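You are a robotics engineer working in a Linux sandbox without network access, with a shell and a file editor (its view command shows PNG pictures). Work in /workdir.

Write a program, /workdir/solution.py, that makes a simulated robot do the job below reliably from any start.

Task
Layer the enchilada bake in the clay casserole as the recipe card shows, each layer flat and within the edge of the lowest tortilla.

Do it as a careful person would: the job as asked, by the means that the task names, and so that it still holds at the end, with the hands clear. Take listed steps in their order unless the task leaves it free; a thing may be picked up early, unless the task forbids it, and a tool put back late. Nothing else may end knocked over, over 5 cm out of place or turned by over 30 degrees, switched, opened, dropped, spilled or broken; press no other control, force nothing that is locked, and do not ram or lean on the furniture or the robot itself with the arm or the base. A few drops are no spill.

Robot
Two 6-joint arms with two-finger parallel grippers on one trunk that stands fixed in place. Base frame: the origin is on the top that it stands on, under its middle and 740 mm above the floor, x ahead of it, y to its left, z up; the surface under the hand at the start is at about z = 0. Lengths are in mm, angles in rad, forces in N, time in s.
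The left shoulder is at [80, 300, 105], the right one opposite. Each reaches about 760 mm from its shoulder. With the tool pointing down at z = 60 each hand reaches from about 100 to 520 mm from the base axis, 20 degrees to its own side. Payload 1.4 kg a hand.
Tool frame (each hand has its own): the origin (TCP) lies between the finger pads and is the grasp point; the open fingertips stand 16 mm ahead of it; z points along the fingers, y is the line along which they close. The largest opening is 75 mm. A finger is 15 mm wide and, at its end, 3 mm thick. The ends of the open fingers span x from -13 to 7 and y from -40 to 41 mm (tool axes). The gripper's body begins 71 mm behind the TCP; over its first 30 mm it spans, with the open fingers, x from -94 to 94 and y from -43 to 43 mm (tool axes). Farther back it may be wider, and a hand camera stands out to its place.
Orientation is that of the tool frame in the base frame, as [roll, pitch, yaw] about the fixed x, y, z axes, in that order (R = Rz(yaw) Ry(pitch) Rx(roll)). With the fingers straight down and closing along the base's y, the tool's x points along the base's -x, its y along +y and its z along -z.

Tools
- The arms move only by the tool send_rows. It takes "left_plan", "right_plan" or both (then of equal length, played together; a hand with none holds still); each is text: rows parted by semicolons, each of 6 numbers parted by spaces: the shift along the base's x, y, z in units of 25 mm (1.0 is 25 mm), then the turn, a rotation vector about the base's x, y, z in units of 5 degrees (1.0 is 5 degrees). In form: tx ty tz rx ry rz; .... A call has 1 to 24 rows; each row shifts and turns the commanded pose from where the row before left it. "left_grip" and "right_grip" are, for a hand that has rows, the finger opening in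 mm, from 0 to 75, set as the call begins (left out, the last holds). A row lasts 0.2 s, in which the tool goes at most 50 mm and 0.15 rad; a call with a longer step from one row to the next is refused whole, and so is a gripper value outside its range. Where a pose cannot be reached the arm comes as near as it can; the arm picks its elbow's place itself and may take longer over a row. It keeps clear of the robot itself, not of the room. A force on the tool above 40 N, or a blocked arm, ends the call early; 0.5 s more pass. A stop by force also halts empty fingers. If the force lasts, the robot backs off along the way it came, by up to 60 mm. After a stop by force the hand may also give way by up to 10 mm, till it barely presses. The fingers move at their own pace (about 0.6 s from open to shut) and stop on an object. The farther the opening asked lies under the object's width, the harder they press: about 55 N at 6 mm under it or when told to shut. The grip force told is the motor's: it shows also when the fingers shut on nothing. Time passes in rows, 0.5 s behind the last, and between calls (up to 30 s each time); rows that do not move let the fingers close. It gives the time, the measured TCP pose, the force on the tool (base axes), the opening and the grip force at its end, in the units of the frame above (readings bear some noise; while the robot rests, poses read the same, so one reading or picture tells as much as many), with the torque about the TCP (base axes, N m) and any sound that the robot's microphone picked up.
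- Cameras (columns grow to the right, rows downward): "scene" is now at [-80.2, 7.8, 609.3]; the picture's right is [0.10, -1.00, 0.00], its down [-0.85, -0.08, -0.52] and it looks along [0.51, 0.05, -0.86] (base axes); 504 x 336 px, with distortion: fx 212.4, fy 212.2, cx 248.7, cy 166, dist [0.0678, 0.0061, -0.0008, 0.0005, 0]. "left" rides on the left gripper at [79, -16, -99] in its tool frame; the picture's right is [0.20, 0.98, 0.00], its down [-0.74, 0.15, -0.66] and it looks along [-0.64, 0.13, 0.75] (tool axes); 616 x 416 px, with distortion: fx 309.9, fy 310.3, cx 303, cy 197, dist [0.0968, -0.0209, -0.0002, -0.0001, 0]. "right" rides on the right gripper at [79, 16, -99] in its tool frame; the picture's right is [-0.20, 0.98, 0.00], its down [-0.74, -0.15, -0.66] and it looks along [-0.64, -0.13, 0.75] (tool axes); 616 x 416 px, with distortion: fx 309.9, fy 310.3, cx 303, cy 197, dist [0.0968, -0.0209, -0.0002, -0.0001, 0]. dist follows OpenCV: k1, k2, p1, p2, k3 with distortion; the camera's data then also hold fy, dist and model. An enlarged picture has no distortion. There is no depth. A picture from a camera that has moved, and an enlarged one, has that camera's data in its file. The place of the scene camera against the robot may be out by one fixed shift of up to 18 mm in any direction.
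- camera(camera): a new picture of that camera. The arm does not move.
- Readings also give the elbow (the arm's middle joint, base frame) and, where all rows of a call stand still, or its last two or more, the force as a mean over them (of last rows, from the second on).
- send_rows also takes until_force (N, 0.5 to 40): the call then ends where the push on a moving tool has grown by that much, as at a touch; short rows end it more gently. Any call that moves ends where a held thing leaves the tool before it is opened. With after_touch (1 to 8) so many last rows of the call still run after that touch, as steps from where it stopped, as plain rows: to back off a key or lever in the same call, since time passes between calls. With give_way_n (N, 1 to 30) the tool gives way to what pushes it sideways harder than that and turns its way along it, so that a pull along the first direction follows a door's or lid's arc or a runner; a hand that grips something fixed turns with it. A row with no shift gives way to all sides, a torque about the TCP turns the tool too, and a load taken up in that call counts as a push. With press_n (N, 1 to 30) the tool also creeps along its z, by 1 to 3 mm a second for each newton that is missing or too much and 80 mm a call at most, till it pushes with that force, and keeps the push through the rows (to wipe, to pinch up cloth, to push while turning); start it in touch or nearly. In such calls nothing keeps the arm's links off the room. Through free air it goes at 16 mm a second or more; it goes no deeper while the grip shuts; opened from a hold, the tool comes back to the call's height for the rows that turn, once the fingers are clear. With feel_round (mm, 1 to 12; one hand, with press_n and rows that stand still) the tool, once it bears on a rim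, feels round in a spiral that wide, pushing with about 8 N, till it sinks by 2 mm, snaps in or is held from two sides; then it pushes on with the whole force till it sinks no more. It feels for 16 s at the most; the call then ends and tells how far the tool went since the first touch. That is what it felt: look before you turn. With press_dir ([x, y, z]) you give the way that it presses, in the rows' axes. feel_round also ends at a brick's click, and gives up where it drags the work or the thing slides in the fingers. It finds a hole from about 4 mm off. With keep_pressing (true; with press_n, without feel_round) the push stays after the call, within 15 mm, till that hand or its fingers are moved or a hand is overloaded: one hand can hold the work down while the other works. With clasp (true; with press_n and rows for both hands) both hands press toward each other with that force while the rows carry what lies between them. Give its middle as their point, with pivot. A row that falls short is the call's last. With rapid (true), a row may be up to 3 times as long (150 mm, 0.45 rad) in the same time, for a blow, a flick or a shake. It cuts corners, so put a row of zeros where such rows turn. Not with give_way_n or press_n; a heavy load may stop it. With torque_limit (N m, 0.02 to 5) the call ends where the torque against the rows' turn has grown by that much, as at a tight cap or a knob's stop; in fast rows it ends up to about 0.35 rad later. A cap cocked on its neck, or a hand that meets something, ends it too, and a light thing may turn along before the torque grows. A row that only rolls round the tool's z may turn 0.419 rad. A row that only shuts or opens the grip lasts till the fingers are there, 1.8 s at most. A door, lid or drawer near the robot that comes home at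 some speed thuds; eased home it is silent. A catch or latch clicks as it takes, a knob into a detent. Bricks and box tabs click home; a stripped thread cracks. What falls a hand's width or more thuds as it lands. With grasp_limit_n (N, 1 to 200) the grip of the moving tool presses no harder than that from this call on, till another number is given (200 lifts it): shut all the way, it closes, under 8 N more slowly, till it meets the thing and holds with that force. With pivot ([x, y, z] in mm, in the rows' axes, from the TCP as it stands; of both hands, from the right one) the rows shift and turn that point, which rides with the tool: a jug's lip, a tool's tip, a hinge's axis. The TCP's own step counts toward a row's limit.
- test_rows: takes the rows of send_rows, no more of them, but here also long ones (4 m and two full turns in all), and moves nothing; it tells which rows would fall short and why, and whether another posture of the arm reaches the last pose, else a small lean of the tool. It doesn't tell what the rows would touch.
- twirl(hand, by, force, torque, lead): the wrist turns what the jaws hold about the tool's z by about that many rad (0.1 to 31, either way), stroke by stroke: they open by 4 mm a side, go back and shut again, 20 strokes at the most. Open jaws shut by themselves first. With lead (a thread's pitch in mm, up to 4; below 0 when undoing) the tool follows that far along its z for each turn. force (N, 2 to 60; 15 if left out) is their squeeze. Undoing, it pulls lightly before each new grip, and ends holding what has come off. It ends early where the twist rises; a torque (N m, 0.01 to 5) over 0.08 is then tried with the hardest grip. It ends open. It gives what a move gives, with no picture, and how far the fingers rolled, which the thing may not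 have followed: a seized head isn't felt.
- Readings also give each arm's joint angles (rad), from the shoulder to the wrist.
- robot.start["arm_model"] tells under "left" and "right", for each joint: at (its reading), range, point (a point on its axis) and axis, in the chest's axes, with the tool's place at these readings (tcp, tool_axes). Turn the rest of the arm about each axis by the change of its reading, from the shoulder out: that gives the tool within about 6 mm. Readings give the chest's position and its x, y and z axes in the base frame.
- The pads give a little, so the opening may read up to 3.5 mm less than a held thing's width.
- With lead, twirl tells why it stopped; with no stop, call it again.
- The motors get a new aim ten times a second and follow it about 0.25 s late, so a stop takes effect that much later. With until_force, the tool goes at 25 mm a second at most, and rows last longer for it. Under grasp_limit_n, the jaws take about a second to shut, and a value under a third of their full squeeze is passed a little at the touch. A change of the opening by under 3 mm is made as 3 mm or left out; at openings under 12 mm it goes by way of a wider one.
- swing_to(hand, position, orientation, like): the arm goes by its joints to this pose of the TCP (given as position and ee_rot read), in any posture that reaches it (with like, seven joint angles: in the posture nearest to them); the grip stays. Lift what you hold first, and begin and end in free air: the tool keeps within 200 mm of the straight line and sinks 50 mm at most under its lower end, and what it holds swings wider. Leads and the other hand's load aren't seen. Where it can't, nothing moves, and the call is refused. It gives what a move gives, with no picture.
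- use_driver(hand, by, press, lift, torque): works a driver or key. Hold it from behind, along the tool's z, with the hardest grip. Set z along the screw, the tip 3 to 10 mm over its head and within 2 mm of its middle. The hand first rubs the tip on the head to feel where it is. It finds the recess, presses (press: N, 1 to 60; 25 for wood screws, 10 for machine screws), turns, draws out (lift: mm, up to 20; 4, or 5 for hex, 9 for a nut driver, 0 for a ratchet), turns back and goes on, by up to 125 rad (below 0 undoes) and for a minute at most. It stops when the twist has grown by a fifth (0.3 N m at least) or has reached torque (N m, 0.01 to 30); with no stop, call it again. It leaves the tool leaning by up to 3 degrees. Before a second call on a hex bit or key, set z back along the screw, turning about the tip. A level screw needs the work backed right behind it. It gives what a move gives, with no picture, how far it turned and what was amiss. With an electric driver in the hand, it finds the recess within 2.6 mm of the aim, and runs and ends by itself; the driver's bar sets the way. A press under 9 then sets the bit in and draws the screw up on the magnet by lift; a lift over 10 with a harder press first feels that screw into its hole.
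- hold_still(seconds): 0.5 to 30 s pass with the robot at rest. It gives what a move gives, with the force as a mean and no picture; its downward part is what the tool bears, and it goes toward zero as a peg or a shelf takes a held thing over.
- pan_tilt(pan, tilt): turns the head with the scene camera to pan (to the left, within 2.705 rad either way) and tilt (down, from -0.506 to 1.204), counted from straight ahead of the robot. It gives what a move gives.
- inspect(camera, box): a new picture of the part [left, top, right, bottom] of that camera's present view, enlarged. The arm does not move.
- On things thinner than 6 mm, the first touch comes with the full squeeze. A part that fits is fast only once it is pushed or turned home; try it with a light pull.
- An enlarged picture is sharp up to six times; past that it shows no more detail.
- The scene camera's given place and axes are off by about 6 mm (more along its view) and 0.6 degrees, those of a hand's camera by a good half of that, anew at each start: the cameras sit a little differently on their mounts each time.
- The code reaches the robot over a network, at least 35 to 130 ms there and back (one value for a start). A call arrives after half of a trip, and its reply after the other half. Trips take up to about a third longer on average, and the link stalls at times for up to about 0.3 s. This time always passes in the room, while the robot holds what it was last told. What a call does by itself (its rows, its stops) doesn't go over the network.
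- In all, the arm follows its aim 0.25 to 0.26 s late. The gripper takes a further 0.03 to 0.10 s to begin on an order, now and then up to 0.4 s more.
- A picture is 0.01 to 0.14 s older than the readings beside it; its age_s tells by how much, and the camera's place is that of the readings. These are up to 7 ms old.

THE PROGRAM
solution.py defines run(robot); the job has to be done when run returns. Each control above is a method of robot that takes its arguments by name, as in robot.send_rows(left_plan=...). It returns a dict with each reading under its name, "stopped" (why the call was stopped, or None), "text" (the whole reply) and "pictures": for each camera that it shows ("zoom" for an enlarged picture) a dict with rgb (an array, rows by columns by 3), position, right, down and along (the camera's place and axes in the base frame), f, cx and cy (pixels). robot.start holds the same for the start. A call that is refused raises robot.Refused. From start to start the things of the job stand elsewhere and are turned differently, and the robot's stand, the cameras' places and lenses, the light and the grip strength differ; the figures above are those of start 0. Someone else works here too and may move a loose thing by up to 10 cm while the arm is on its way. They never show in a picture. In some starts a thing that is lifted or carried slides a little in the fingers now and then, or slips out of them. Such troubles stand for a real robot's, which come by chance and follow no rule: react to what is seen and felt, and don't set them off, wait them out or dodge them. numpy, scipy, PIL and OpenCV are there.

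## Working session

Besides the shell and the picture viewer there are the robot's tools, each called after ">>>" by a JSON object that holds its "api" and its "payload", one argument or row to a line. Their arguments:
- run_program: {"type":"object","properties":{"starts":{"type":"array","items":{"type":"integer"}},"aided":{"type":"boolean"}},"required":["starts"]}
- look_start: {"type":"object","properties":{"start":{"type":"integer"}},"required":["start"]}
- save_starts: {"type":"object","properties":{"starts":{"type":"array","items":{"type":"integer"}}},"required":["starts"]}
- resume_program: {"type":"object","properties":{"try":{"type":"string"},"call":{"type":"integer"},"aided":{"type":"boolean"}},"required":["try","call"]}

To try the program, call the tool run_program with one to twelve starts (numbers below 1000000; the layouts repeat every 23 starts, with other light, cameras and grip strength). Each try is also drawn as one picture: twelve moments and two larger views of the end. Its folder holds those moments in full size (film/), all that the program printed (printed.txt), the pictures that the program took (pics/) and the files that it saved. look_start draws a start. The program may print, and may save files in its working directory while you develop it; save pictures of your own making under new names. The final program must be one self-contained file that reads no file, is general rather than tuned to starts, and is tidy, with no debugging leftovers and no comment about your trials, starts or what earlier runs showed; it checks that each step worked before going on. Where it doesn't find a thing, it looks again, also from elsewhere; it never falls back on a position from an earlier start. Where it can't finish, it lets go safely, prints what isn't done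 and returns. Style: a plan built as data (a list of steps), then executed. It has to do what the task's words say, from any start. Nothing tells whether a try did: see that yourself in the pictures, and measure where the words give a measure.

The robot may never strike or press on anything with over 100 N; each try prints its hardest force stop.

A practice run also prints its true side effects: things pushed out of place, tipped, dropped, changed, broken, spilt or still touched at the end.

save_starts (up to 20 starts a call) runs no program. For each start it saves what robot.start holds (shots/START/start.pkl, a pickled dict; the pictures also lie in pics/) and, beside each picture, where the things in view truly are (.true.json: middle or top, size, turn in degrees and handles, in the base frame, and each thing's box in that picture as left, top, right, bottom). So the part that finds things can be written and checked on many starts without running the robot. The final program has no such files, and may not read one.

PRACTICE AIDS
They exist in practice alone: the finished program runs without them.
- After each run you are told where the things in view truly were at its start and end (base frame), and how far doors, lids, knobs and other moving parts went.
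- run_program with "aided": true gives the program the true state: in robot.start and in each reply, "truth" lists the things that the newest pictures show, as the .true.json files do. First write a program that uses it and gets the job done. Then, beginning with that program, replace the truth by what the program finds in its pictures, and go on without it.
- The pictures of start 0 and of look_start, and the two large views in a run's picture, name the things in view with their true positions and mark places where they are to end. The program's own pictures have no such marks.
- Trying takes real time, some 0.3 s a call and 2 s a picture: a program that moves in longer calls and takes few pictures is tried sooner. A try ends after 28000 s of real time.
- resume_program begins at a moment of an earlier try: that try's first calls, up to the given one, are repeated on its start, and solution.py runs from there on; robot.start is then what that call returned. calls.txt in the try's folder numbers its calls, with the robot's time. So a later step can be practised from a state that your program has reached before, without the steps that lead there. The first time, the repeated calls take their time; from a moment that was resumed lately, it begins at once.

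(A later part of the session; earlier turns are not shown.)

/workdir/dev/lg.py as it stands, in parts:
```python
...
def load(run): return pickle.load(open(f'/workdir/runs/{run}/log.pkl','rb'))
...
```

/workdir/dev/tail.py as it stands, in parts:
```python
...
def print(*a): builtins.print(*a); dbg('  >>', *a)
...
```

>>> {"api": "run_program", "payload": {
  "starts": [15,26,11,9,14,2,3,8],
  "aided": true
}}

```text
start 15: the program ran to its end; ended at 245 s after 155 calls; force stops 0; side effects: none; picture: runs/021_start15/film.png
truly, at the start (base frame, mm): sauced tortilla middle [291.0, 350.0, 19.0], its own corners [[344.0, 307.0, 18.0], [333.0, 404.0, 19.0], [236.0, 393.0, 19.0], [248.0, 296.0, 19.0]], 100% lying open; sauced tortilla middle [271.0, 515.0, 19.0], its own corners [[339.0, 506.0, 19.0], [280.0, 582.0, 19.0], [203.0, 524.0, 19.0], [262.0, 446.0, 19.0]], 100% lying open; sauced tortilla middle [428.0, 449.0, 19.0], its own corners [[492.0, 478.0, 19.0], [401.0, 512.0, 19.0], [366.0, 422.0, 19.0], [456.0, 385.0, 19.0]], 100% lying open; cheese slice middle [273.0, -87.0, 19.0], its own corners [[310.0, -129.0, 19.0], [315.0, -50.0, 19.0], [236.0, -45.0, 19.0], [231.0, -125.0, 19.0]], 100% lying open; cheese slice middle [266.0, -219.0, 19.0], its own corners [[317.0, -242.0, 19.0], [289.0, -169.0, 19.0], [215.0, -196.0, 19.0], [243.0, -271.0, 19.0]], 100% lying open; cheese slice middle [259.0, -351.0, 19.0], its own corners [[315.0, -351.0, 19.0], [259.0, -296.0, 19.0], [203.0, -351.0, 19.0], [258.0, -408.0, 19.0]], 100% lying open; mushroom slice middle [478.0, 160.0, 5.0], turned -42.0 degrees; mushroom slice middle [474.0, -118.0, 10.0], turned -20.0 degrees; mushroom slice middle [678.0, -298.0, 5.0], turned 70.0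 degrees; onion slice middle [439.0, -330.0, 13.0], turned 7.0 degrees; onion slice middle [633.0, -234.0, 5.0], turned 89.0 degrees; onion slice middle [450.0, -384.0, 9.0], turned 123.0 degrees; jalapeno ring middle [437.0, -212.0, 13.0], turned 97.0 degrees; jalapeno ring middle [541.0, -277.0, 13.0], turned 12.0 degrees; clay casserole middle [325.0, 127.0, 22.0], turned -93.0 degrees; filling board middle [471.0, -247.0, 4.0], turned -89.0 degrees
truly, at the end (base frame, mm): sauced tortilla middle [327.0, 116.0, 12.0], its own corners [[327.0, 47.0, 11.0], [396.0, 116.0, 12.0], [327.0, 185.0, 12.0], [258.0, 116.0, 12.0]], 100% lying open; sauced tortilla middle [325.0, 124.0, 8.0], its own corners [[370.0, 72.0, 8.0], [376.0, 169.0, 8.0], [279.0, 176.0, 11.0], [272.0, 78.0, 8.0]], 100% lying open; sauced tortilla middle [328.0, 126.0, 10.0], its own corners [[393.0, 100.0, 10.0], [354.0, 189.0, 10.0], [266.0, 151.0, 15.0], [302.0, 61.0, 10.0]], 100% lying open; cheese slice middle [273.0, -87.0, 19.0], its own corners [[310.0, -129.0, 19.0], [315.0, -50.0, 19.0], [236.0, -45.0, 19.0], [231.0, -125.0, 19.0]], 100% lying open; cheese slice middle [266.0, -219.0, 19.0], its own corners [[317.0, -242.0, 19.0], [289.0, -169.0, 19.0], [215.0, -196.0, 19.0], [243.0, -271.0, 19.0]], 100% lying open; cheese slice middle [259.0, -351.0, 19.0], its own corners [[315.0, -351.0, 19.0], [259.0, -296.0, 19.0], [203.0, -351.0, 19.0], [258.0, -408.0, 19.0]], 100% lying open; mushroom slice middle [478.0, 160.0, 5.0], turned -42.0 degrees; mushroom slice middle [474.0, -118.0, 10.0], turned -20.0 degrees; mushroom slice middle [678.0, -298.0, 5.0], turned 70.0 degrees; onion slice middle [439.0, -330.0, 13.0], turned 7.0 degrees; onion slice middle [633.0, -234.0, 5.0], turned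 89.0 degrees; onion slice middle [450.0, -384.0, 9.0], turned 123.0 degrees; jalapeno ring middle [437.0, -212.0, 13.0], turned 97.0 degrees; jalapeno ring middle [541.0, -277.0, 13.0], turned 12.0 degrees; clay casserole middle [325.0, 127.0, 22.0], turned -93.0 degrees; long slatted rack middle [266.0, -219.0, 9.0], turned -93.0 degrees

start 26: the program ran to its end; ended at 275 s after 170 calls; force stops 0; side effects: none; picture: runs/021_start26/film.png
truly, at the start (base frame, mm): sauced tortilla middle [245.0, 19.0, 19.0], its own corners [[301.0, -21.0, 18.0], [284.0, 75.0, 19.0], [188.0, 59.0, 19.0], [205.0, -38.0, 19.0]], 100% lying open; sauced tortilla middle [217.0, 182.0, 19.0], its own corners [[285.0, 177.0, 19.0], [222.0, 250.0, 19.0], [148.0, 187.0, 19.0], [212.0, 113.0, 19.0]], 100% lying open; sauced tortilla middle [377.0, 125.0, 19.0], its own corners [[439.0, 157.0, 19.0], [346.0, 186.0, 19.0], [316.0, 95.0, 19.0], [408.0, 63.0, 19.0]], 100% lying open; cheese slice middle [155.0, -436.0, 19.0], its own corners [[185.0, -483.0, 19.0], [202.0, -406.0, 19.0], [125.0, -389.0, 19.0], [108.0, -467.0, 19.0]], 100% lying open; cheese slice middle [127.0, -565.0, 19.0], its own corners [[174.0, -596.0, 19.0], [157.0, -519.0, 19.0], [80.0, -534.0, 19.0], [96.0, -613.0, 19.0]], 100% lying open; cheese slice middle [99.0, -694.0, 19.0], its own corners [[155.0, -703.0, 19.0], [108.0, -640.0, 19.0], [45.0, -685.0, 19.0], [90.0, -750.0, 19.0]], 100% lying open; mushroom slice middle [422.0, -748.0, 5.0], turned -170.0 degrees; mushroom slice middle [611.0, -557.0, 5.0], turned -108.0 degrees; mushroom slice middle [487.0, -560.0, 13.0], turned -158.0 degrees; onion slice middle [467.0, -618.0, 13.0], turned -9.0 degrees; onion slice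 middle [304.0, -752.0, 5.0], turned -101.0 degrees; onion slice middle [362.0, -583.0, 13.0], turned -33.0 degrees; jalapeno ring middle [423.0, -372.0, 5.0], turned 113.0 degrees; jalapeno ring middle [496.0, -675.0, 13.0], turned -140.0 degrees; clay casserole middle [252.0, -216.0, 22.0], turned -92.0 degrees; long slatted rack middle [127.0, -565.0, 9.0], turned -102.0 degrees
truly, at the end (base frame, mm): sauced tortilla middle [255.0, -218.0, 8.0], its own corners [[315.0, -253.0, 8.0], [289.0, -159.0, 8.0], [195.0, -184.0, 8.0], [220.0, -278.0, 8.0]], 100% lying open; sauced tortilla middle [254.0, -218.0, 10.0], its own corners [[318.0, -243.0, 10.0], [279.0, -155.0, 10.0], [190.0, -192.0, 10.0], [229.0, -283.0, 10.0]], 100% lying open; sauced tortilla middle [263.0, -211.0, 12.0], its own corners [[320.0, -170.0, 11.0], [224.0, -155.0, 12.0], [208.0, -250.0, 15.0], [304.0, -268.0, 12.0]], 100% lying open; cheese slice middle [155.0, -436.0, 19.0], its own corners [[185.0, -483.0, 19.0], [202.0, -406.0, 19.0], [125.0, -389.0, 19.0], [108.0, -467.0, 19.0]], 100% lying open; cheese slice middle [127.0, -565.0, 19.0], its own corners [[174.0, -596.0, 19.0], [157.0, -519.0, 19.0], [80.0, -534.0, 19.0], [96.0, -613.0, 19.0]], 100% lying open; cheese slice middle [99.0, -694.0, 19.0], its own corners [[155.0, -703.0, 19.0], [108.0, -640.0, 19.0], [45.0, -685.0, 19.0], [90.0, -750.0, 19.0]], 100% lying open; mushroom slice middle [422.0, -748.0, 5.0], turned -170.0 degrees; mushroom slice middle [611.0, -557.0, 5.0], turned -108.0 degrees; mushroom slice middle [487.0, -560.0, 13.0], turned -158.0 degrees; onion slice middle [304.0, -752.0, 5.0], turned -101.0 degrees; onion slice middle [362.0, -583.0, 13.0], turned -33.0 degrees; jalapeno ring middle [423.0, -372.0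, 5.0], turned 113.0 degrees; clay casserole middle [252.0, -216.0, 22.0], turned -92.0 degrees; recipe card middle [599.0, -207.0, 133.0], turned -90.0 degrees; square slatted rack middle [311.0, 118.0, 9.0], turned -80.0 degrees; long slatted rack middle [127.0, -565.0, 9.0], turned -102.0 degrees
layer 1, tortilla 2: there is no room to take the tortilla

start 11: the program ran to its end; ended at 237 s after 152 calls; force stops 0; side effects: none; picture: runs/021_start11/film.png
truly, at the start (base frame, mm): sauced tortilla middle [284.0, 378.0, 19.0], its own corners [[342.0, 341.0, 18.0], [321.0, 436.0, 19.0], [226.0, 416.0, 19.0], [247.0, 320.0, 19.0]], 100% lying open; sauced tortilla middle [248.0, 540.0, 19.0], its own corners [[317.0, 539.0, 19.0], [250.0, 609.0, 19.0], [179.0, 542.0, 19.0], [246.0, 471.0, 19.0]], 100% lying open; sauced tortilla middle [411.0, 491.0, 19.0], its own corners [[471.0, 526.0, 19.0], [377.0, 551.0, 19.0], [351.0, 458.0, 19.0], [445.0, 431.0, 19.0]], 100% lying open; cheese slice middle [238.0, -241.0, 19.0], its own corners [[293.0, -250.0, 19.0], [247.0, -186.0, 19.0], [183.0, -231.0, 19.0], [229.0, -296.0, 19.0]], 100% lying open; cheese slice middle [265.0, -370.0, 19.0], its own corners [[320.0, -355.0, 19.0], [251.0, -316.0, 19.0], [211.0, -384.0, 19.0], [279.0, -425.0, 19.0]], 100% lying open; mushroom slice middle [419.0, -55.0, 5.0], turned 179.0 degrees; mushroom slice middle [496.0, 27.0, 5.0], turned 101.0 degrees; onion slice middle [439.0, -298.0, 13.0], turned 144.0 degrees; onion slice middle [572.0, -278.0, 9.0], turned -149.0 degrees; onion slice middle [472.0, -400.0, 5.0], turned -111.0 degrees; jalapeno ring middle [486.0, 201.0, 5.0], turned 80.0 degrees; jalapeno ring middle [398.0, -160.0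, 13.0], turned -125.0 degrees; jalapeno ring middle [546.0, -372.0, 5.0], turned 144.0 degrees; clay casserole middle [316.0, 133.0, 22.0], turned -85.0 degrees; filling board middle [471.0, -219.0, 4.0], turned -90.0 degrees; long slatted rack middle [238.0, -240.0, 9.0], turned -78.0 degrees
truly, at the end (base frame, mm): sauced tortilla middle [315.0, 122.0, 12.0], its own corners [[314.0, 53.0, 11.0], [384.0, 121.0, 12.0], [316.0, 191.0, 12.0], [246.0, 122.0, 13.0]], 100% lying open; sauced tortilla middle [318.0, 131.0, 8.0], its own corners [[370.0, 86.0, 8.0], [363.0, 182.0, 8.0], [266.0, 176.0, 11.0], [272.0, 78.0, 8.0]], 100% lying open; sauced tortilla middle [319.0, 128.0, 10.0], its own corners [[387.0, 110.0, 10.0], [336.0, 194.0, 10.0], [254.0, 145.0, 13.0], [302.0, 60.0, 10.0]], 100% lying open; cheese slice middle [212.0, -111.0, 19.0], its own corners [[258.0, -142.0, 19.0], [242.0, -65.0, 19.0], [165.0, -80.0, 19.0], [181.0, -158.0, 19.0]], 100% lying open; cheese slice middle [238.0, -241.0, 19.0], its own corners [[293.0, -250.0, 19.0], [247.0, -186.0, 19.0], [183.0, -231.0, 19.0], [229.0, -296.0, 19.0]], 100% lying open; cheese slice middle [265.0, -370.0, 19.0], its own corners [[320.0, -355.0, 19.0], [251.0, -316.0, 19.0], [211.0, -384.0, 19.0], [279.0, -425.0, 19.0]], 100% lying open; mushroom slice middle [419.0, -55.0, 5.0], turned 179.0 degrees; mushroom slice middle [496.0, 27.0, 5.0], turned 101.0 degrees; mushroom slice middle [635.0, -165.0, 5.0], turned -80.0 degrees; onion slice middle [439.0, -298.0, 13.0], turned 144.0 degrees; onion slice middle [572.0, -278.0, 9.0], turned -149.0 degrees; onion slice middle [472.0, -400.0, 5.0], turned -111.0 degrees; jalapeno ring middle [486.0, 201.0, 5.0], turned 80.0 degrees; jalapeno ring middle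 [398.0, -160.0, 13.0], turned -125.0 degrees; jalapeno ring middle [546.0, -372.0, 5.0], turned 144.0 degrees; clay casserole middle [316.0, 133.0, 22.0], turned -85.0 degrees

start 9: the program ran to its end; ended at 241 s after 152 calls; force stops 0; side effects: none; picture: runs/021_start9/film.png
truly, at the start (base frame, mm): sauced tortilla middle [276.0, 382.0, 19.0], its own corners [[326.0, 334.0, 18.0], [324.0, 431.0, 19.0], [226.0, 430.0, 19.0], [228.0, 332.0, 19.0]], 100% lying open; sauced tortilla middle [273.0, 548.0, 19.0], its own corners [[339.0, 533.0, 19.0], [288.0, 614.0, 19.0], [205.0, 563.0, 19.0], [257.0, 480.0, 19.0]], 100% lying open; sauced tortilla middle [422.0, 468.0, 19.0], its own corners [[489.0, 490.0, 19.0], [401.0, 533.0, 19.0], [358.0, 447.0, 19.0], [444.0, 401.0, 19.0]], 100% lying open; cheese slice middle [293.0, -78.0, 19.0], its own corners [[333.0, -117.0, 19.0], [331.0, -38.0, 19.0], [252.0, -39.0, 19.0], [254.0, -119.0, 19.0]], 100% lying open; cheese slice middle [295.0, -210.0, 19.0], its own corners [[348.0, -229.0, 19.0], [314.0, -158.0, 19.0], [242.0, -191.0, 19.0], [276.0, -264.0, 19.0]], 100% lying open; cheese slice middle [298.0, -342.0, 19.0], its own corners [[354.0, -338.0, 19.0], [294.0, -287.0, 19.0], [243.0, -346.0, 19.0], [302.0, -399.0, 19.0]], 100% lying open; mushroom slice middle [694.0, -117.0, 5.0], turned 120.0 degrees; mushroom slice middle [491.0, -308.0, 13.0], turned 123.0 degrees; mushroom slice middle [526.0, -138.0, 13.0], turned 141.0 degrees; onion slice middle [481.0, -400.0, 5.0], turned -124.0 degrees; onion slice middle [468.0, 43.0, 5.0], turned 27.0 degrees; onion slice middle [629.0, -289.0, 5.0], turned 53.0 degrees; jalapeno ring middle [422.0, -425.0, 5.0], turned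 -76.0 degrees; jalapeno ring middle [446.0, -42.0, 5.0], turned 36.0 degrees; jalapeno ring middle [530.0, -208.0, 13.0], turned 36.0 degrees; clay casserole middle [310.0, 129.0, 22.0], turned -92.0 degrees
truly, at the end (base frame, mm): sauced tortilla middle [313.0, 124.0, 12.0], its own corners [[296.0, 190.0, 12.0], [246.0, 108.0, 12.0], [329.0, 56.0, 12.0], [380.0, 140.0, 11.0]], 100% lying open; sauced tortilla middle [309.0, 120.0, 8.0], its own corners [[354.0, 69.0, 8.0], [361.0, 165.0, 8.0], [264.0, 172.0, 11.0], [257.0, 75.0, 8.0]], 100% lying open; sauced tortilla middle [311.0, 119.0, 10.0], its own corners [[375.0, 91.0, 10.0], [337.0, 181.0, 10.0], [249.0, 145.0, 13.0], [283.0, 54.0, 10.0]], 100% lying open; cheese slice middle [293.0, -78.0, 19.0], its own corners [[333.0, -117.0, 19.0], [331.0, -38.0, 19.0], [252.0, -39.0, 19.0], [254.0, -119.0, 19.0]], 100% lying open; cheese slice middle [295.0, -210.0, 19.0], its own corners [[348.0, -229.0, 19.0], [314.0, -158.0, 19.0], [242.0, -191.0, 19.0], [276.0, -264.0, 19.0]], 100% lying open; cheese slice middle [298.0, -342.0, 19.0], its own corners [[354.0, -338.0, 19.0], [294.0, -287.0, 19.0], [243.0, -346.0, 19.0], [302.0, -399.0, 19.0]], 100% lying open; mushroom slice middle [694.0, -117.0, 5.0], turned 120.0 degrees; mushroom slice middle [491.0, -308.0, 13.0], turned 123.0 degrees; mushroom slice middle [526.0, -138.0, 13.0], turned 141.0 degrees; onion slice middle [481.0, -400.0, 5.0], turned -124.0 degrees; onion slice middle [468.0, 43.0, 5.0], turned 27.0 degrees; onion slice middle [629.0, -289.0, 5.0], turned 53.0 degrees; jalapeno ring middle [422.0, -425.0, 5.0], turned -76.0 degrees; jalapeno ring middle [446.0, -42.0, 5.0], turned 36.0 degrees; jalapeno ring middle [530.0, -208.0, 13.0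], turned 36.0 degrees; clay casserole middle [310.0, 129.0, 22.0], turned -92.0 degrees

start 14: the program ran to its end; ended at 254 s after 157 calls; force stops 0; side effects: none; picture: runs/021_start14/film.png
truly, at the start (base frame, mm): sauced tortilla middle [255.0, 273.0, 19.0], its own corners [[313.0, 236.0, 18.0], [291.0, 331.0, 19.0], [196.0, 310.0, 19.0], [218.0, 214.0, 19.0]], 100% lying open; sauced tortilla middle [218.0, 435.0, 19.0], its own corners [[286.0, 433.0, 19.0], [219.0, 503.0, 19.0], [148.0, 436.0, 19.0], [216.0, 365.0, 19.0]], 100% lying open; sauced tortilla middle [380.0, 387.0, 19.0], its own corners [[441.0, 422.0, 19.0], [346.0, 446.0, 19.0], [321.0, 353.0, 19.0], [415.0, 326.0, 19.0]], 100% lying open; cheese slice middle [265.0, -181.0, 19.0], its own corners [[299.0, -225.0, 19.0], [309.0, -146.0, 19.0], [230.0, -136.0, 19.0], [221.0, -215.0, 19.0]], 100% lying open; cheese slice middle [249.0, -312.0, 19.0], its own corners [[298.0, -338.0, 19.0], [275.0, -263.0, 19.0], [199.0, -285.0, 19.0], [223.0, -362.0, 19.0]], 100% lying open; cheese slice middle [233.0, -443.0, 19.0], its own corners [[290.0, -447.0, 19.0], [237.0, -388.0, 19.0], [178.0, -439.0, 19.0], [230.0, -499.0, 19.0]], 100% lying open; mushroom slice middle [461.0, -73.0, 5.0], turned -21.0 degrees; mushroom slice middle [427.0, -499.0, 5.0], turned 76.0 degrees; mushroom slice middle [543.0, -261.0, 13.0], turned -20.0 degrees; onion slice middle [620.0, -205.0, 5.0], turned -156.0 degrees; onion slice middle [617.0, -372.0, 5.0], turned -24.0 degrees; onion slice middle [520.0, -485.0, 5.0], turned -62.0 degrees; jalapeno ring middle [447.0, -159.0, 5.0], turned -131.0 degrees; jalapeno ring middle [389.0, -145.0, 5.0], turned 121.0 degrees; jalapeno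 ring middle [507.0, -378.0, 13.0], turned -180.0 degrees; clay casserole middle [321.0, 26.0, 22.0], turned -90.0 degrees
truly, at the end (base frame, mm): sauced tortilla middle [307.0, 24.0, 12.0], its own corners [[340.0, 83.0, 12.0], [248.0, 58.0, 15.0], [272.0, -36.0, 11.0], [367.0, -11.0, 12.0]], 100% lying open; sauced tortilla middle [317.0, 31.0, 10.0], its own corners [[291.0, 93.0, 13.0], [254.0, 5.0, 10.0], [344.0, -33.0, 10.0], [382.0, 57.0, 10.0]], 100% lying open; sauced tortilla middle [321.0, 28.0, 8.0], its own corners [[376.0, -15.0, 8.0], [362.0, 81.0, 8.0], [267.0, 69.0, 10.0], [278.0, -28.0, 8.0]], 100% lying open; cheese slice middle [265.0, -181.0, 19.0], its own corners [[299.0, -225.0, 19.0], [309.0, -146.0, 19.0], [230.0, -136.0, 19.0], [221.0, -215.0, 19.0]], 100% lying open; cheese slice middle [249.0, -312.0, 19.0], its own corners [[298.0, -338.0, 19.0], [275.0, -263.0, 19.0], [199.0, -285.0, 19.0], [223.0, -362.0, 19.0]], 100% lying open; cheese slice middle [233.0, -443.0, 19.0], its own corners [[290.0, -447.0, 19.0], [237.0, -388.0, 19.0], [178.0, -439.0, 19.0], [230.0, -499.0, 19.0]], 100% lying open; mushroom slice middle [461.0, -73.0, 5.0], turned -21.0 degrees; mushroom slice middle [427.0, -499.0, 5.0], turned 76.0 degrees; mushroom slice middle [543.0, -261.0, 13.0], turned -20.0 degrees; onion slice middle [620.0, -205.0, 5.0], turned -156.0 degrees; onion slice middle [617.0, -372.0, 5.0], turned -24.0 degrees; onion slice middle [520.0, -485.0, 5.0], turned -62.0 degrees; jalapeno ring middle [447.0, -159.0, 5.0], turned -131.0 degrees; jalapeno ring middle [389.0, -145.0, 5.0], turned 121.0 degrees; jalapeno ring middle [507.0, -378.0, 13.0], turned -180.0 degrees; clay casserole middle [321.0, 26.0, 22.0], turned -90.0 degrees

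start 2: the program ran to its end; ended at 243 s after 151 calls; force stops 0; side effects: none; picture: runs/021_start2/film.png
truly, at the start (base frame, mm): sauced tortilla middle [237.0, 381.0, 19.0], its own corners [[286.0, 332.0, 18.0], [286.0, 429.0, 19.0], [188.0, 430.0, 19.0], [189.0, 332.0, 19.0]], 100% lying open; sauced tortilla middle [237.0, 547.0, 19.0], its own corners [[304.0, 530.0, 19.0], [254.0, 613.0, 19.0], [170.0, 564.0, 19.0], [221.0, 479.0, 19.0]], 100% lying open; sauced tortilla middle [385.0, 464.0, 19.0], its own corners [[452.0, 484.0, 19.0], [366.0, 529.0, 19.0], [320.0, 444.0, 19.0], [406.0, 397.0, 19.0]], 100% lying open; cheese slice middle [248.0, -117.0, 19.0], its own corners [[291.0, -153.0, 19.0], [284.0, -75.0, 19.0], [205.0, -81.0, 19.0], [212.0, -160.0, 19.0]], 100% lying open; cheese slice middle [259.0, -249.0, 19.0], its own corners [[313.0, -264.0, 19.0], [275.0, -196.0, 19.0], [205.0, -233.0, 19.0], [243.0, -303.0, 19.0]], 100% lying open; cheese slice middle [270.0, -380.0, 19.0], its own corners [[327.0, -372.0, 19.0], [263.0, -326.0, 19.0], [216.0, -388.0, 19.0], [278.0, -436.0, 19.0]], 100% lying open; mushroom slice middle [424.0, -320.0, 13.0], turned -73.0 degrees; mushroom slice middle [463.0, 76.0, 5.0], turned -72.0 degrees; mushroom slice middle [682.0, -308.0, 5.0], turned -97.0 degrees; onion slice middle [569.0, -408.0, 5.0], turned -52.0 degrees; onion slice middle [477.0, -427.0, 5.0], turned -39.0 degrees; onion slice middle [477.0, -123.0, 13.0], turned -175.0 degrees; jalapeno ring middle [620.0, -206.0, 5.0], turned 156.0 degrees; jalapeno ring middle [489.0, -54.0, 5.0], turned 111.0 degrees; jalapeno ring middle [697.0, -238.0, 5.0], turned -71.0 degrees; clay casserole middle [305.0, 124.0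, 22.0], turned 8.0 degrees
truly, at the end (base frame, mm): sauced tortilla middle [296.0, 121.0, 12.0], its own corners [[287.0, 189.0, 12.0], [228.0, 113.0, 12.0], [305.0, 53.0, 11.0], [365.0, 130.0, 12.0]], 100% lying open; sauced tortilla middle [306.0, 128.0, 10.0], its own corners [[354.0, 79.0, 10.0], [355.0, 175.0, 10.0], [259.0, 177.0, 15.0], [256.0, 80.0, 10.0]], 100% lying open; sauced tortilla middle [302.0, 126.0, 8.0], its own corners [[370.0, 110.0, 8.0], [317.0, 192.0, 8.0], [236.0, 141.0, 10.0], [286.0, 57.0, 8.0]], 100% lying open; cheese slice middle [248.0, -117.0, 19.0], its own corners [[291.0, -153.0, 19.0], [284.0, -75.0, 19.0], [205.0, -81.0, 19.0], [212.0, -160.0, 19.0]], 100% lying open; cheese slice middle [259.0, -249.0, 19.0], its own corners [[313.0, -264.0, 19.0], [275.0, -196.0, 19.0], [205.0, -233.0, 19.0], [243.0, -303.0, 19.0]], 100% lying open; cheese slice middle [270.0, -380.0, 19.0], its own corners [[327.0, -372.0, 19.0], [263.0, -326.0, 19.0], [216.0, -388.0, 19.0], [278.0, -436.0, 19.0]], 100% lying open; mushroom slice middle [424.0, -320.0, 13.0], turned -73.0 degrees; mushroom slice middle [463.0, 76.0, 5.0], turned -72.0 degrees; mushroom slice middle [682.0, -308.0, 5.0], turned -97.0 degrees; onion slice middle [569.0, -408.0, 5.0], turned -52.0 degrees; onion slice middle [477.0, -427.0, 5.0], turned -39.0 degrees; onion slice middle [477.0, -123.0, 13.0], turned -175.0 degrees; jalapeno ring middle [620.0, -206.0, 5.0], turned 156.0 degrees; jalapeno ring middle [489.0, -54.0, 5.0], turned 111.0 degrees; jalapeno ring middle [697.0, -238.0, 5.0], turned -71.0 degrees; clay casserole middle [305.0, 124.0, 22.0], turned 8.0 degrees

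start 3: the program ran to its end; ended at 257 s after 166 calls; force stops 0; side effects: none; picture: runs/021_start3/film.png
truly, at the start (base frame, mm): sauced tortilla middle [245.0, 19.0, 19.0], its own corners [[301.0, -21.0, 18.0], [284.0, 75.0, 19.0], [188.0, 59.0, 19.0], [205.0, -38.0, 19.0]], 100% lying open; sauced tortilla middle [217.0, 182.0, 19.0], its own corners [[285.0, 177.0, 19.0], [222.0, 250.0, 19.0], [148.0, 187.0, 19.0], [212.0, 113.0, 19.0]], 100% lying open; sauced tortilla middle [377.0, 125.0, 19.0], its own corners [[439.0, 157.0, 19.0], [346.0, 186.0, 19.0], [316.0, 95.0, 19.0], [408.0, 63.0, 19.0]], 100% lying open; cheese slice middle [155.0, -436.0, 19.0], its own corners [[185.0, -483.0, 19.0], [202.0, -406.0, 19.0], [125.0, -389.0, 19.0], [108.0, -467.0, 19.0]], 100% lying open; cheese slice middle [127.0, -565.0, 19.0], its own corners [[174.0, -596.0, 19.0], [157.0, -519.0, 19.0], [80.0, -534.0, 19.0], [96.0, -613.0, 19.0]], 100% lying open; cheese slice middle [99.0, -694.0, 19.0], its own corners [[155.0, -703.0, 19.0], [108.0, -640.0, 19.0], [45.0, -685.0, 19.0], [90.0, -750.0, 19.0]], 100% lying open; mushroom slice middle [422.0, -748.0, 5.0], turned -170.0 degrees; mushroom slice middle [611.0, -557.0, 5.0], turned -108.0 degrees; mushroom slice middle [487.0, -560.0, 13.0], turned -158.0 degrees; onion slice middle [467.0, -618.0, 13.0], turned -9.0 degrees; onion slice middle [304.0, -752.0, 5.0], turned -101.0 degrees; onion slice middle [362.0, -583.0, 13.0], turned -33.0 degrees; jalapeno ring middle [423.0, -372.0, 5.0], turned 113.0 degrees; jalapeno ring middle [609.0, -460.0, 5.0], turned -85.0 degrees; jalapeno ring middle [496.0, -675.0, 13.0], turned -140.0 degrees; clay casserole middle [252.0, -216.0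, 22.0], turned -92.0 degrees
truly, at the end (base frame, mm): sauced tortilla middle [253.0, -217.0, 8.0], its own corners [[314.0, -250.0, 8.0], [287.0, -157.0, 8.0], [193.0, -184.0, 8.0], [220.0, -278.0, 9.0]], 100% lying open; sauced tortilla middle [254.0, -221.0, 10.0], its own corners [[315.0, -252.0, 10.0], [286.0, -160.0, 10.0], [193.0, -189.0, 10.0], [222.0, -282.0, 11.0]], 100% lying open; sauced tortilla middle [258.0, -217.0, 12.0], its own corners [[316.0, -177.0, 11.0], [220.0, -161.0, 12.0], [203.0, -255.0, 17.0], [298.0, -275.0, 11.0]], 100% lying open; cheese slice middle [155.0, -436.0, 19.0], its own corners [[185.0, -483.0, 19.0], [202.0, -406.0, 19.0], [125.0, -389.0, 19.0], [108.0, -467.0, 19.0]], 100% lying open; cheese slice middle [127.0, -565.0, 19.0], its own corners [[174.0, -596.0, 19.0], [157.0, -519.0, 19.0], [80.0, -534.0, 19.0], [96.0, -613.0, 19.0]], 100% lying open; cheese slice middle [99.0, -694.0, 19.0], its own corners [[155.0, -703.0, 19.0], [108.0, -640.0, 19.0], [45.0, -685.0, 19.0], [90.0, -750.0, 19.0]], 100% lying open; mushroom slice middle [422.0, -748.0, 5.0], turned -170.0 degrees; mushroom slice middle [611.0, -557.0, 5.0], turned -108.0 degrees; mushroom slice middle [487.0, -560.0, 13.0], turned -158.0 degrees; onion slice middle [467.0, -618.0, 13.0], turned -9.0 degrees; onion slice middle [304.0, -752.0, 5.0], turned -101.0 degrees; onion slice middle [362.0, -583.0, 13.0], turned -33.0 degrees; jalapeno ring middle [423.0, -372.0, 5.0], turned 113.0 degrees; jalapeno ring middle [609.0, -460.0, 5.0], turned -85.0 degrees; jalapeno ring middle [496.0, -675.0, 13.0], turned -140.0 degrees; clay casserole middle [252.0, -216.0, 22.0], turned -92.0 degrees
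layer 1, tortilla 2: there is no room to take the tortilla

start 8: the program ran to its end; ended at 233 s after 155 calls; force stops 0; side effects: none; picture: runs/021_start8/film.png
truly, at the start (base frame, mm): sauced tortilla middle [271.0, 275.0, 19.0], its own corners [[316.0, 224.0, 18.0], [323.0, 321.0, 19.0], [225.0, 328.0, 19.0], [219.0, 230.0, 19.0]], 100% lying open; sauced tortilla middle [282.0, 441.0, 19.0], its own corners [[348.0, 420.0, 19.0], [303.0, 506.0, 19.0], [216.0, 462.0, 19.0], [261.0, 375.0, 19.0]], 100% lying open; sauced tortilla middle [424.0, 348.0, 19.0], its own corners [[492.0, 364.0, 19.0], [409.0, 414.0, 19.0], [358.0, 333.0, 19.0], [440.0, 280.0, 19.0]], 100% lying open; cheese slice middle [278.0, -163.0, 19.0], its own corners [[314.0, -205.0, 19.0], [320.0, -127.0, 19.0], [241.0, -121.0, 19.0], [235.0, -200.0, 19.0]], 100% lying open; cheese slice middle [268.0, -295.0, 19.0], its own corners [[319.0, -318.0, 19.0], [292.0, -245.0, 19.0], [217.0, -271.0, 19.0], [244.0, -346.0, 19.0]], 100% lying open; cheese slice middle [259.0, -426.0, 19.0], its own corners [[316.0, -427.0, 19.0], [260.0, -371.0, 19.0], [204.0, -425.0, 19.0], [258.0, -483.0, 19.0]], 100% lying open; mushroom slice middle [416.0, -196.0, 12.0], turned 31.0 degrees; mushroom slice middle [421.0, -133.0, 5.0], turned 75.0 degrees; mushroom slice middle [579.0, -499.0, 5.0], turned 47.0 degrees; onion slice middle [635.0, -268.0, 5.0], turned -114.0 degrees; onion slice middle [417.0, -419.0, 13.0], turned 112.0 degrees; onion slice middle [564.0, -304.0, 11.0], turned -142.0 degrees; jalapeno ring middle [494.0, -301.0, 13.0], turned -13.0 degrees; jalapeno ring middle [453.0, -500.0, 5.0], turned -6.0 degrees; clay casserole middle [343.0, 31.0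, 22.0], turned -91.0 degrees; square slatted rack middle [350.0, 353.0, 9.0], turned -94.0 degrees
truly, at the end (base frame, mm): sauced tortilla middle [340.0, 25.0, 12.0], its own corners [[339.0, 94.0, 12.0], [271.0, 25.0, 12.0], [340.0, -44.0, 11.0], [409.0, 26.0, 12.0]], 100% lying open; sauced tortilla middle [346.0, 30.0, 10.0], its own corners [[382.0, -29.0, 10.0], [404.0, 66.0, 10.0], [310.0, 89.0, 13.0], [286.0, -6.0, 10.0]], 100% lying open; sauced tortilla middle [344.0, 32.0, 8.0], its own corners [[407.0, 2.0, 8.0], [373.0, 93.0, 8.0], [282.0, 61.0, 10.0], [313.0, -31.0, 8.0]], 100% lying open; cheese slice middle [278.0, -163.0, 19.0], its own corners [[314.0, -205.0, 19.0], [320.0, -127.0, 19.0], [241.0, -121.0, 19.0], [235.0, -200.0, 19.0]], 100% lying open; cheese slice middle [268.0, -295.0, 19.0], its own corners [[319.0, -318.0, 19.0], [292.0, -245.0, 19.0], [217.0, -271.0, 19.0], [244.0, -346.0, 19.0]], 100% lying open; cheese slice middle [259.0, -426.0, 19.0], its own corners [[316.0, -427.0, 19.0], [260.0, -371.0, 19.0], [204.0, -425.0, 19.0], [258.0, -483.0, 19.0]], 100% lying open; mushroom slice middle [416.0, -196.0, 12.0], turned 31.0 degrees; mushroom slice middle [421.0, -133.0, 5.0], turned 75.0 degrees; mushroom slice middle [579.0, -499.0, 5.0], turned 47.0 degrees; onion slice middle [635.0, -268.0, 5.0], turned -114.0 degrees; onion slice middle [417.0, -419.0, 13.0], turned 112.0 degrees; onion slice middle [564.0, -304.0, 11.0], turned -142.0 degrees; jalapeno ring middle [624.0, -424.0, 5.0], turned 122.0 degrees; jalapeno ring middle [494.0, -301.0, 13.0], turned -13.0 degrees; jalapeno ring middle [453.0, -500.0, 5.0], turned -6.0 degrees; clay casserole middle [343.0, 31.0, 22.0], turned -91.0 degrees
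```

```bash
cd /workdir; for s in 15 26 11 9 14 2 3 8; do echo "-- $s"; awk '/^== layer 1, tortilla 2/{f=1} f&&/^   T/' runs/021_start$s/dbg.txt | cut -c1-100; grep -E "edge|held" runs/021_start$s/dbg.txt | paste - - | sed 's/  */ /g' | cut -c1-150; done; python3 - <<'EOF'
import pickle,numpy as np
for s in (15,26,11,9,14,2,3,8):
    N=pickle.load(open(f'/workdir/runs/021_start{s}/notes.pkl','rb'))
    print(s,[(n[3][0],round(np.degrees(n[4]['heading'])),round(np.degrees(n[4]['pitch'])),int(np.sign(n[4]['roll']))) for n in N if n[0]=='choose_trailing' and n[6]==6])
EOF
```

```text
-- 15
   T 2 l [8,-8,12] top 18.0 1.0 r [69,69,69,69] far 34
   T 2 l [2,-2,8] top 12.0 1.0 r [69,68,70,69] far -15
   T 2 l [3,1,10] top 15.0 1.0 r [70,70,68,67] far 12
 edge left [273,513,19] hd 5 p 57 r -90 off [-49.8,3.0,-1.0] w 35 spare 4.6	 held [-50.9,5.0,9.0] tip [263,515,154] 1.6
 edge left [429,448,19] hd 15 p 57 r 90 off [-49.8,9.0,-1.0] w 35 spare 4.4	 held [-49.2,9.3,9.0] tip [417,454,154] 1.6
 edge left [292,350,19] hd 10 p 69 r -90 off [-47.0,0.0,-3.2] w 40 spare 5.3	 held [-49.5,2.0,9.0] tip [284,347,150] 1.6
-- 26
   T 2 r [2,-3,8] top 14.0 1.0 r [68,69,69,69] far 42
   T 2 r [1,-3,10] top 18.0 1.0 r [69,68,70,69] far -40
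   T 2 r [12,1,12] top 18.0 1.0 r [70,70,68,67] far 17
 edge right [246,28,19] hd 10 p 57 r -90 off [-48.6,-3.0,-1.0] w 35 spare 5.0	 held [-51.4,-0.3,9.0] tip [234,26,155] 1.6
 edge right [221,191,19] hd 35 p 57 r -90 off [-49.2,-9.0,-1.0] w 35 spare 2.2	 held [-53.5,-9.8,9.0] tip [217,178,155] 1.6
 edge right [385,134,19] hd 10 p 57 r -90 off [-50.3,3.0,-1.0] w 35 spare 5.0	 held [-50.0,6.0,9.0] tip [372,133,155] 1.6
-- 11
   T 2 l [5,-10,12] top 18.0 1.0 r [69,69,69,69] far 33
   T 2 l [3,-1,8] top 12.0 1.0 r [69,68,70,69] far -7
   T 2 l [5,-3,10] top 14.0 1.0 r [70,70,68,67] far 19
 edge left [247,538,19] hd 5 p 57 r -90 off [-49.5,-6.0,-1.0] w 35 spare 4.9	 held [-50.2,-3.4,9.0] tip [240,531,155] 1.7
 edge left [410,489,19] hd 10 p 57 r -90 off [-50.3,-3.0,-1.0] w 35 spare 4.8	 held [-50.9,-2.9,9.0] tip [399,483,155] 1.7
 edge left [284,378,19] hd 15 p 69 r 90 off [-47.1,-3.0,-3.2] w 40 spare 5.1	 held [-50.5,-3.3,9.0] tip [278,374,153] 1.7
-- 9
   T 2 l [5,-2,12] top 19.0 1.0 r [70,69,69,68] far -41
   T 2 l [4,-8,8] top 12.0 1.0 r [68,69,69,69] far -13
   T 2 l [7,-8,10] top 15.0 1.0 r [70,71,67,67] far 12
 edge left [275,547,19] hd 355 p 57 r -90 off [-49.8,-3.0,-1.0] w 35 spare 5.0	 held [-51.1,-1.9,9.0] tip [262,546,155] 1.6
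 edge left [423,468,19] hd 0 p 57 r -90 off [-50.4,0.0,-1.0] w 35 spare 4.7	 held [-49.7,0.2,9.0] tip [414,468,154] 1.8
 edge left [278,382,19] hd 180 p 69 r 90 off [-49.5,3.0,-3.2] w 40 spare 5.5	 held [-50.6,5.3,9.0] tip [286,379,155] 1.8
-- 14
   T 2 l [-6,-13,12] top 19.0 1.0 r [69,69,68,68] far 28
   T 2 l [-6,-1,10] top 16.0 1.0 r [69,70,68,67] far -9
   T 2 l [-2,1,8] top 10.0 1.0 r [70,71,67,68] far 20
 edge left [382,385,19] hd 10 p 57 r -90 off [-50.2,-3.0,-1.0] w 35 spare 4.7	 held [-51.0,-4.1,9.0] tip [372,381,152] 1.7
 edge left [220,435,19] hd 190 p 61 r 90 off [-50.6,-9.0,-2.0] w 35 spare 4.8	 held [-53.6,-9.6,9.0] tip [229,445,156] 1.6
 edge left [255,273,19] hd 190 p 65 r -90 off [-52.0,0.0,-3.1] w 35 spare 5.1	 held [-49.4,4.2,9.0] tip [265,276,154] 1.7
-- 2
   T 2 l [-6,-8,12] top 20.0 1.0 r [70,69,69,68] far 43
   T 2 l [-2,4,10] top 15.0 1.0 r [69,68,69,68] far -10
   T 2 l [-4,0,8] top 11.0 1.0 r [70,71,68,68] far 22
 edge left [385,463,19] hd 355 p 57 r -90 off [-50.0,-6.0,-1.0] w 35 spare 4.3	 held [-51.5,-6.4,9.0] tip [373,458,154] 1.7
 edge left [237,545,19] hd 0 p 57 r -90 off [-49.9,6.0,-1.0] w 35 spare 4.3	 held [-52.4,7.8,9.0] tip [227,551,156] 1.7
 edge left [238,380,19] hd 175 p 69 r 90 off [-49.7,-3.0,-3.2] w 40 spare 5.1	 held [-51.1,-0.4,9.0] tip [245,382,154] 1.7
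-- 3
   T 2 r [1,-1,8] top 13.0 1.0 r [69,69,68,69] far 41
   T 2 r [0,-5,10] top 16.0 1.0 r [69,68,69,69] far 43
   T 2 r [5,-3,12] top 19.0 1.0 r [70,70,68,67] far 16
 edge right [245,27,19] hd 10 p 57 r -90 off [-48.4,-6.0,-1.0] w 35 spare 4.6	 held [-49.9,-1.6,9.0] tip [237,19,154] 1.7
 edge right [216,190,19] hd 40 p 57 r -90 off [-49.7,-3.0,-1.0] w 35 spare 2.3	 held [-52.1,-3.9,9.0] tip [212,180,155] 1.7
 edge right [376,134,19] hd 10 p 57 r -90 off [-50.3,3.0,-1.0] w 35 spare 4.9	 held [-52.1,3.1,9.0] tip [366,135,156] 1.7
-- 8
   T 2 l [2,-6,12] top 21.0 1.0 r [69,69,69,69] far 44
   T 2 l [3,1,10] top 15.0 1.0 r [69,68,70,69] far -15
   T 2 l [0,1,8] top 10.0 1.0 r [70,70,68,68] far 18
 edge left [423,347,19] hd 355 p 57 r -90 off [-50.2,-3.0,-1.0] w 35 spare 4.6	 held [-49.1,-2.1,9.0] tip [412,345,154] 1.7
 edge left [281,438,19] hd 355 p 57 r -90 off [-49.9,3.0,-1.0] w 35 spare 4.9	 held [-52.1,4.4,9.0] tip [271,442,153] 1.7
 edge left [271,273,19] hd 165 p 69 r 90 off [-48.7,-12.0,-3.2] w 40 spare 4.2	 held [-50.8,-7.2,9.0] tip [282,282,153] 1.7
15 [('l', -33, 70, -1), ('l', -34, 70, 1), ('l', -34, 66, -1)]
26 [('r', 20, 74, -1), ('r', 18, 74, -1), ('r', 18, 74, -1)]
11 [('l', -33, 70, -1), ('l', -33, 70, -1), ('l', -33, 66, 1)]
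9 [('l', -34, 74, -1), ('l', -42, 62, -1), ('l', -36, 62, 1)]
14 [('l', -58, 74, -1), ('l', -58, 70, 1), ('l', -58, 66, -1)]
2 [('l', -36, 74, -1), ('l', -36, 74, -1), ('l', -36, 70, 1)]
3 [('r', 20, 74, -1), ('r', 19, 74, -1), ('r', 19, 74, -1)]
8 [('l', -43, 70, -1), ('l', -43, 70, -1), ('l', -43, 70, 1)]
```

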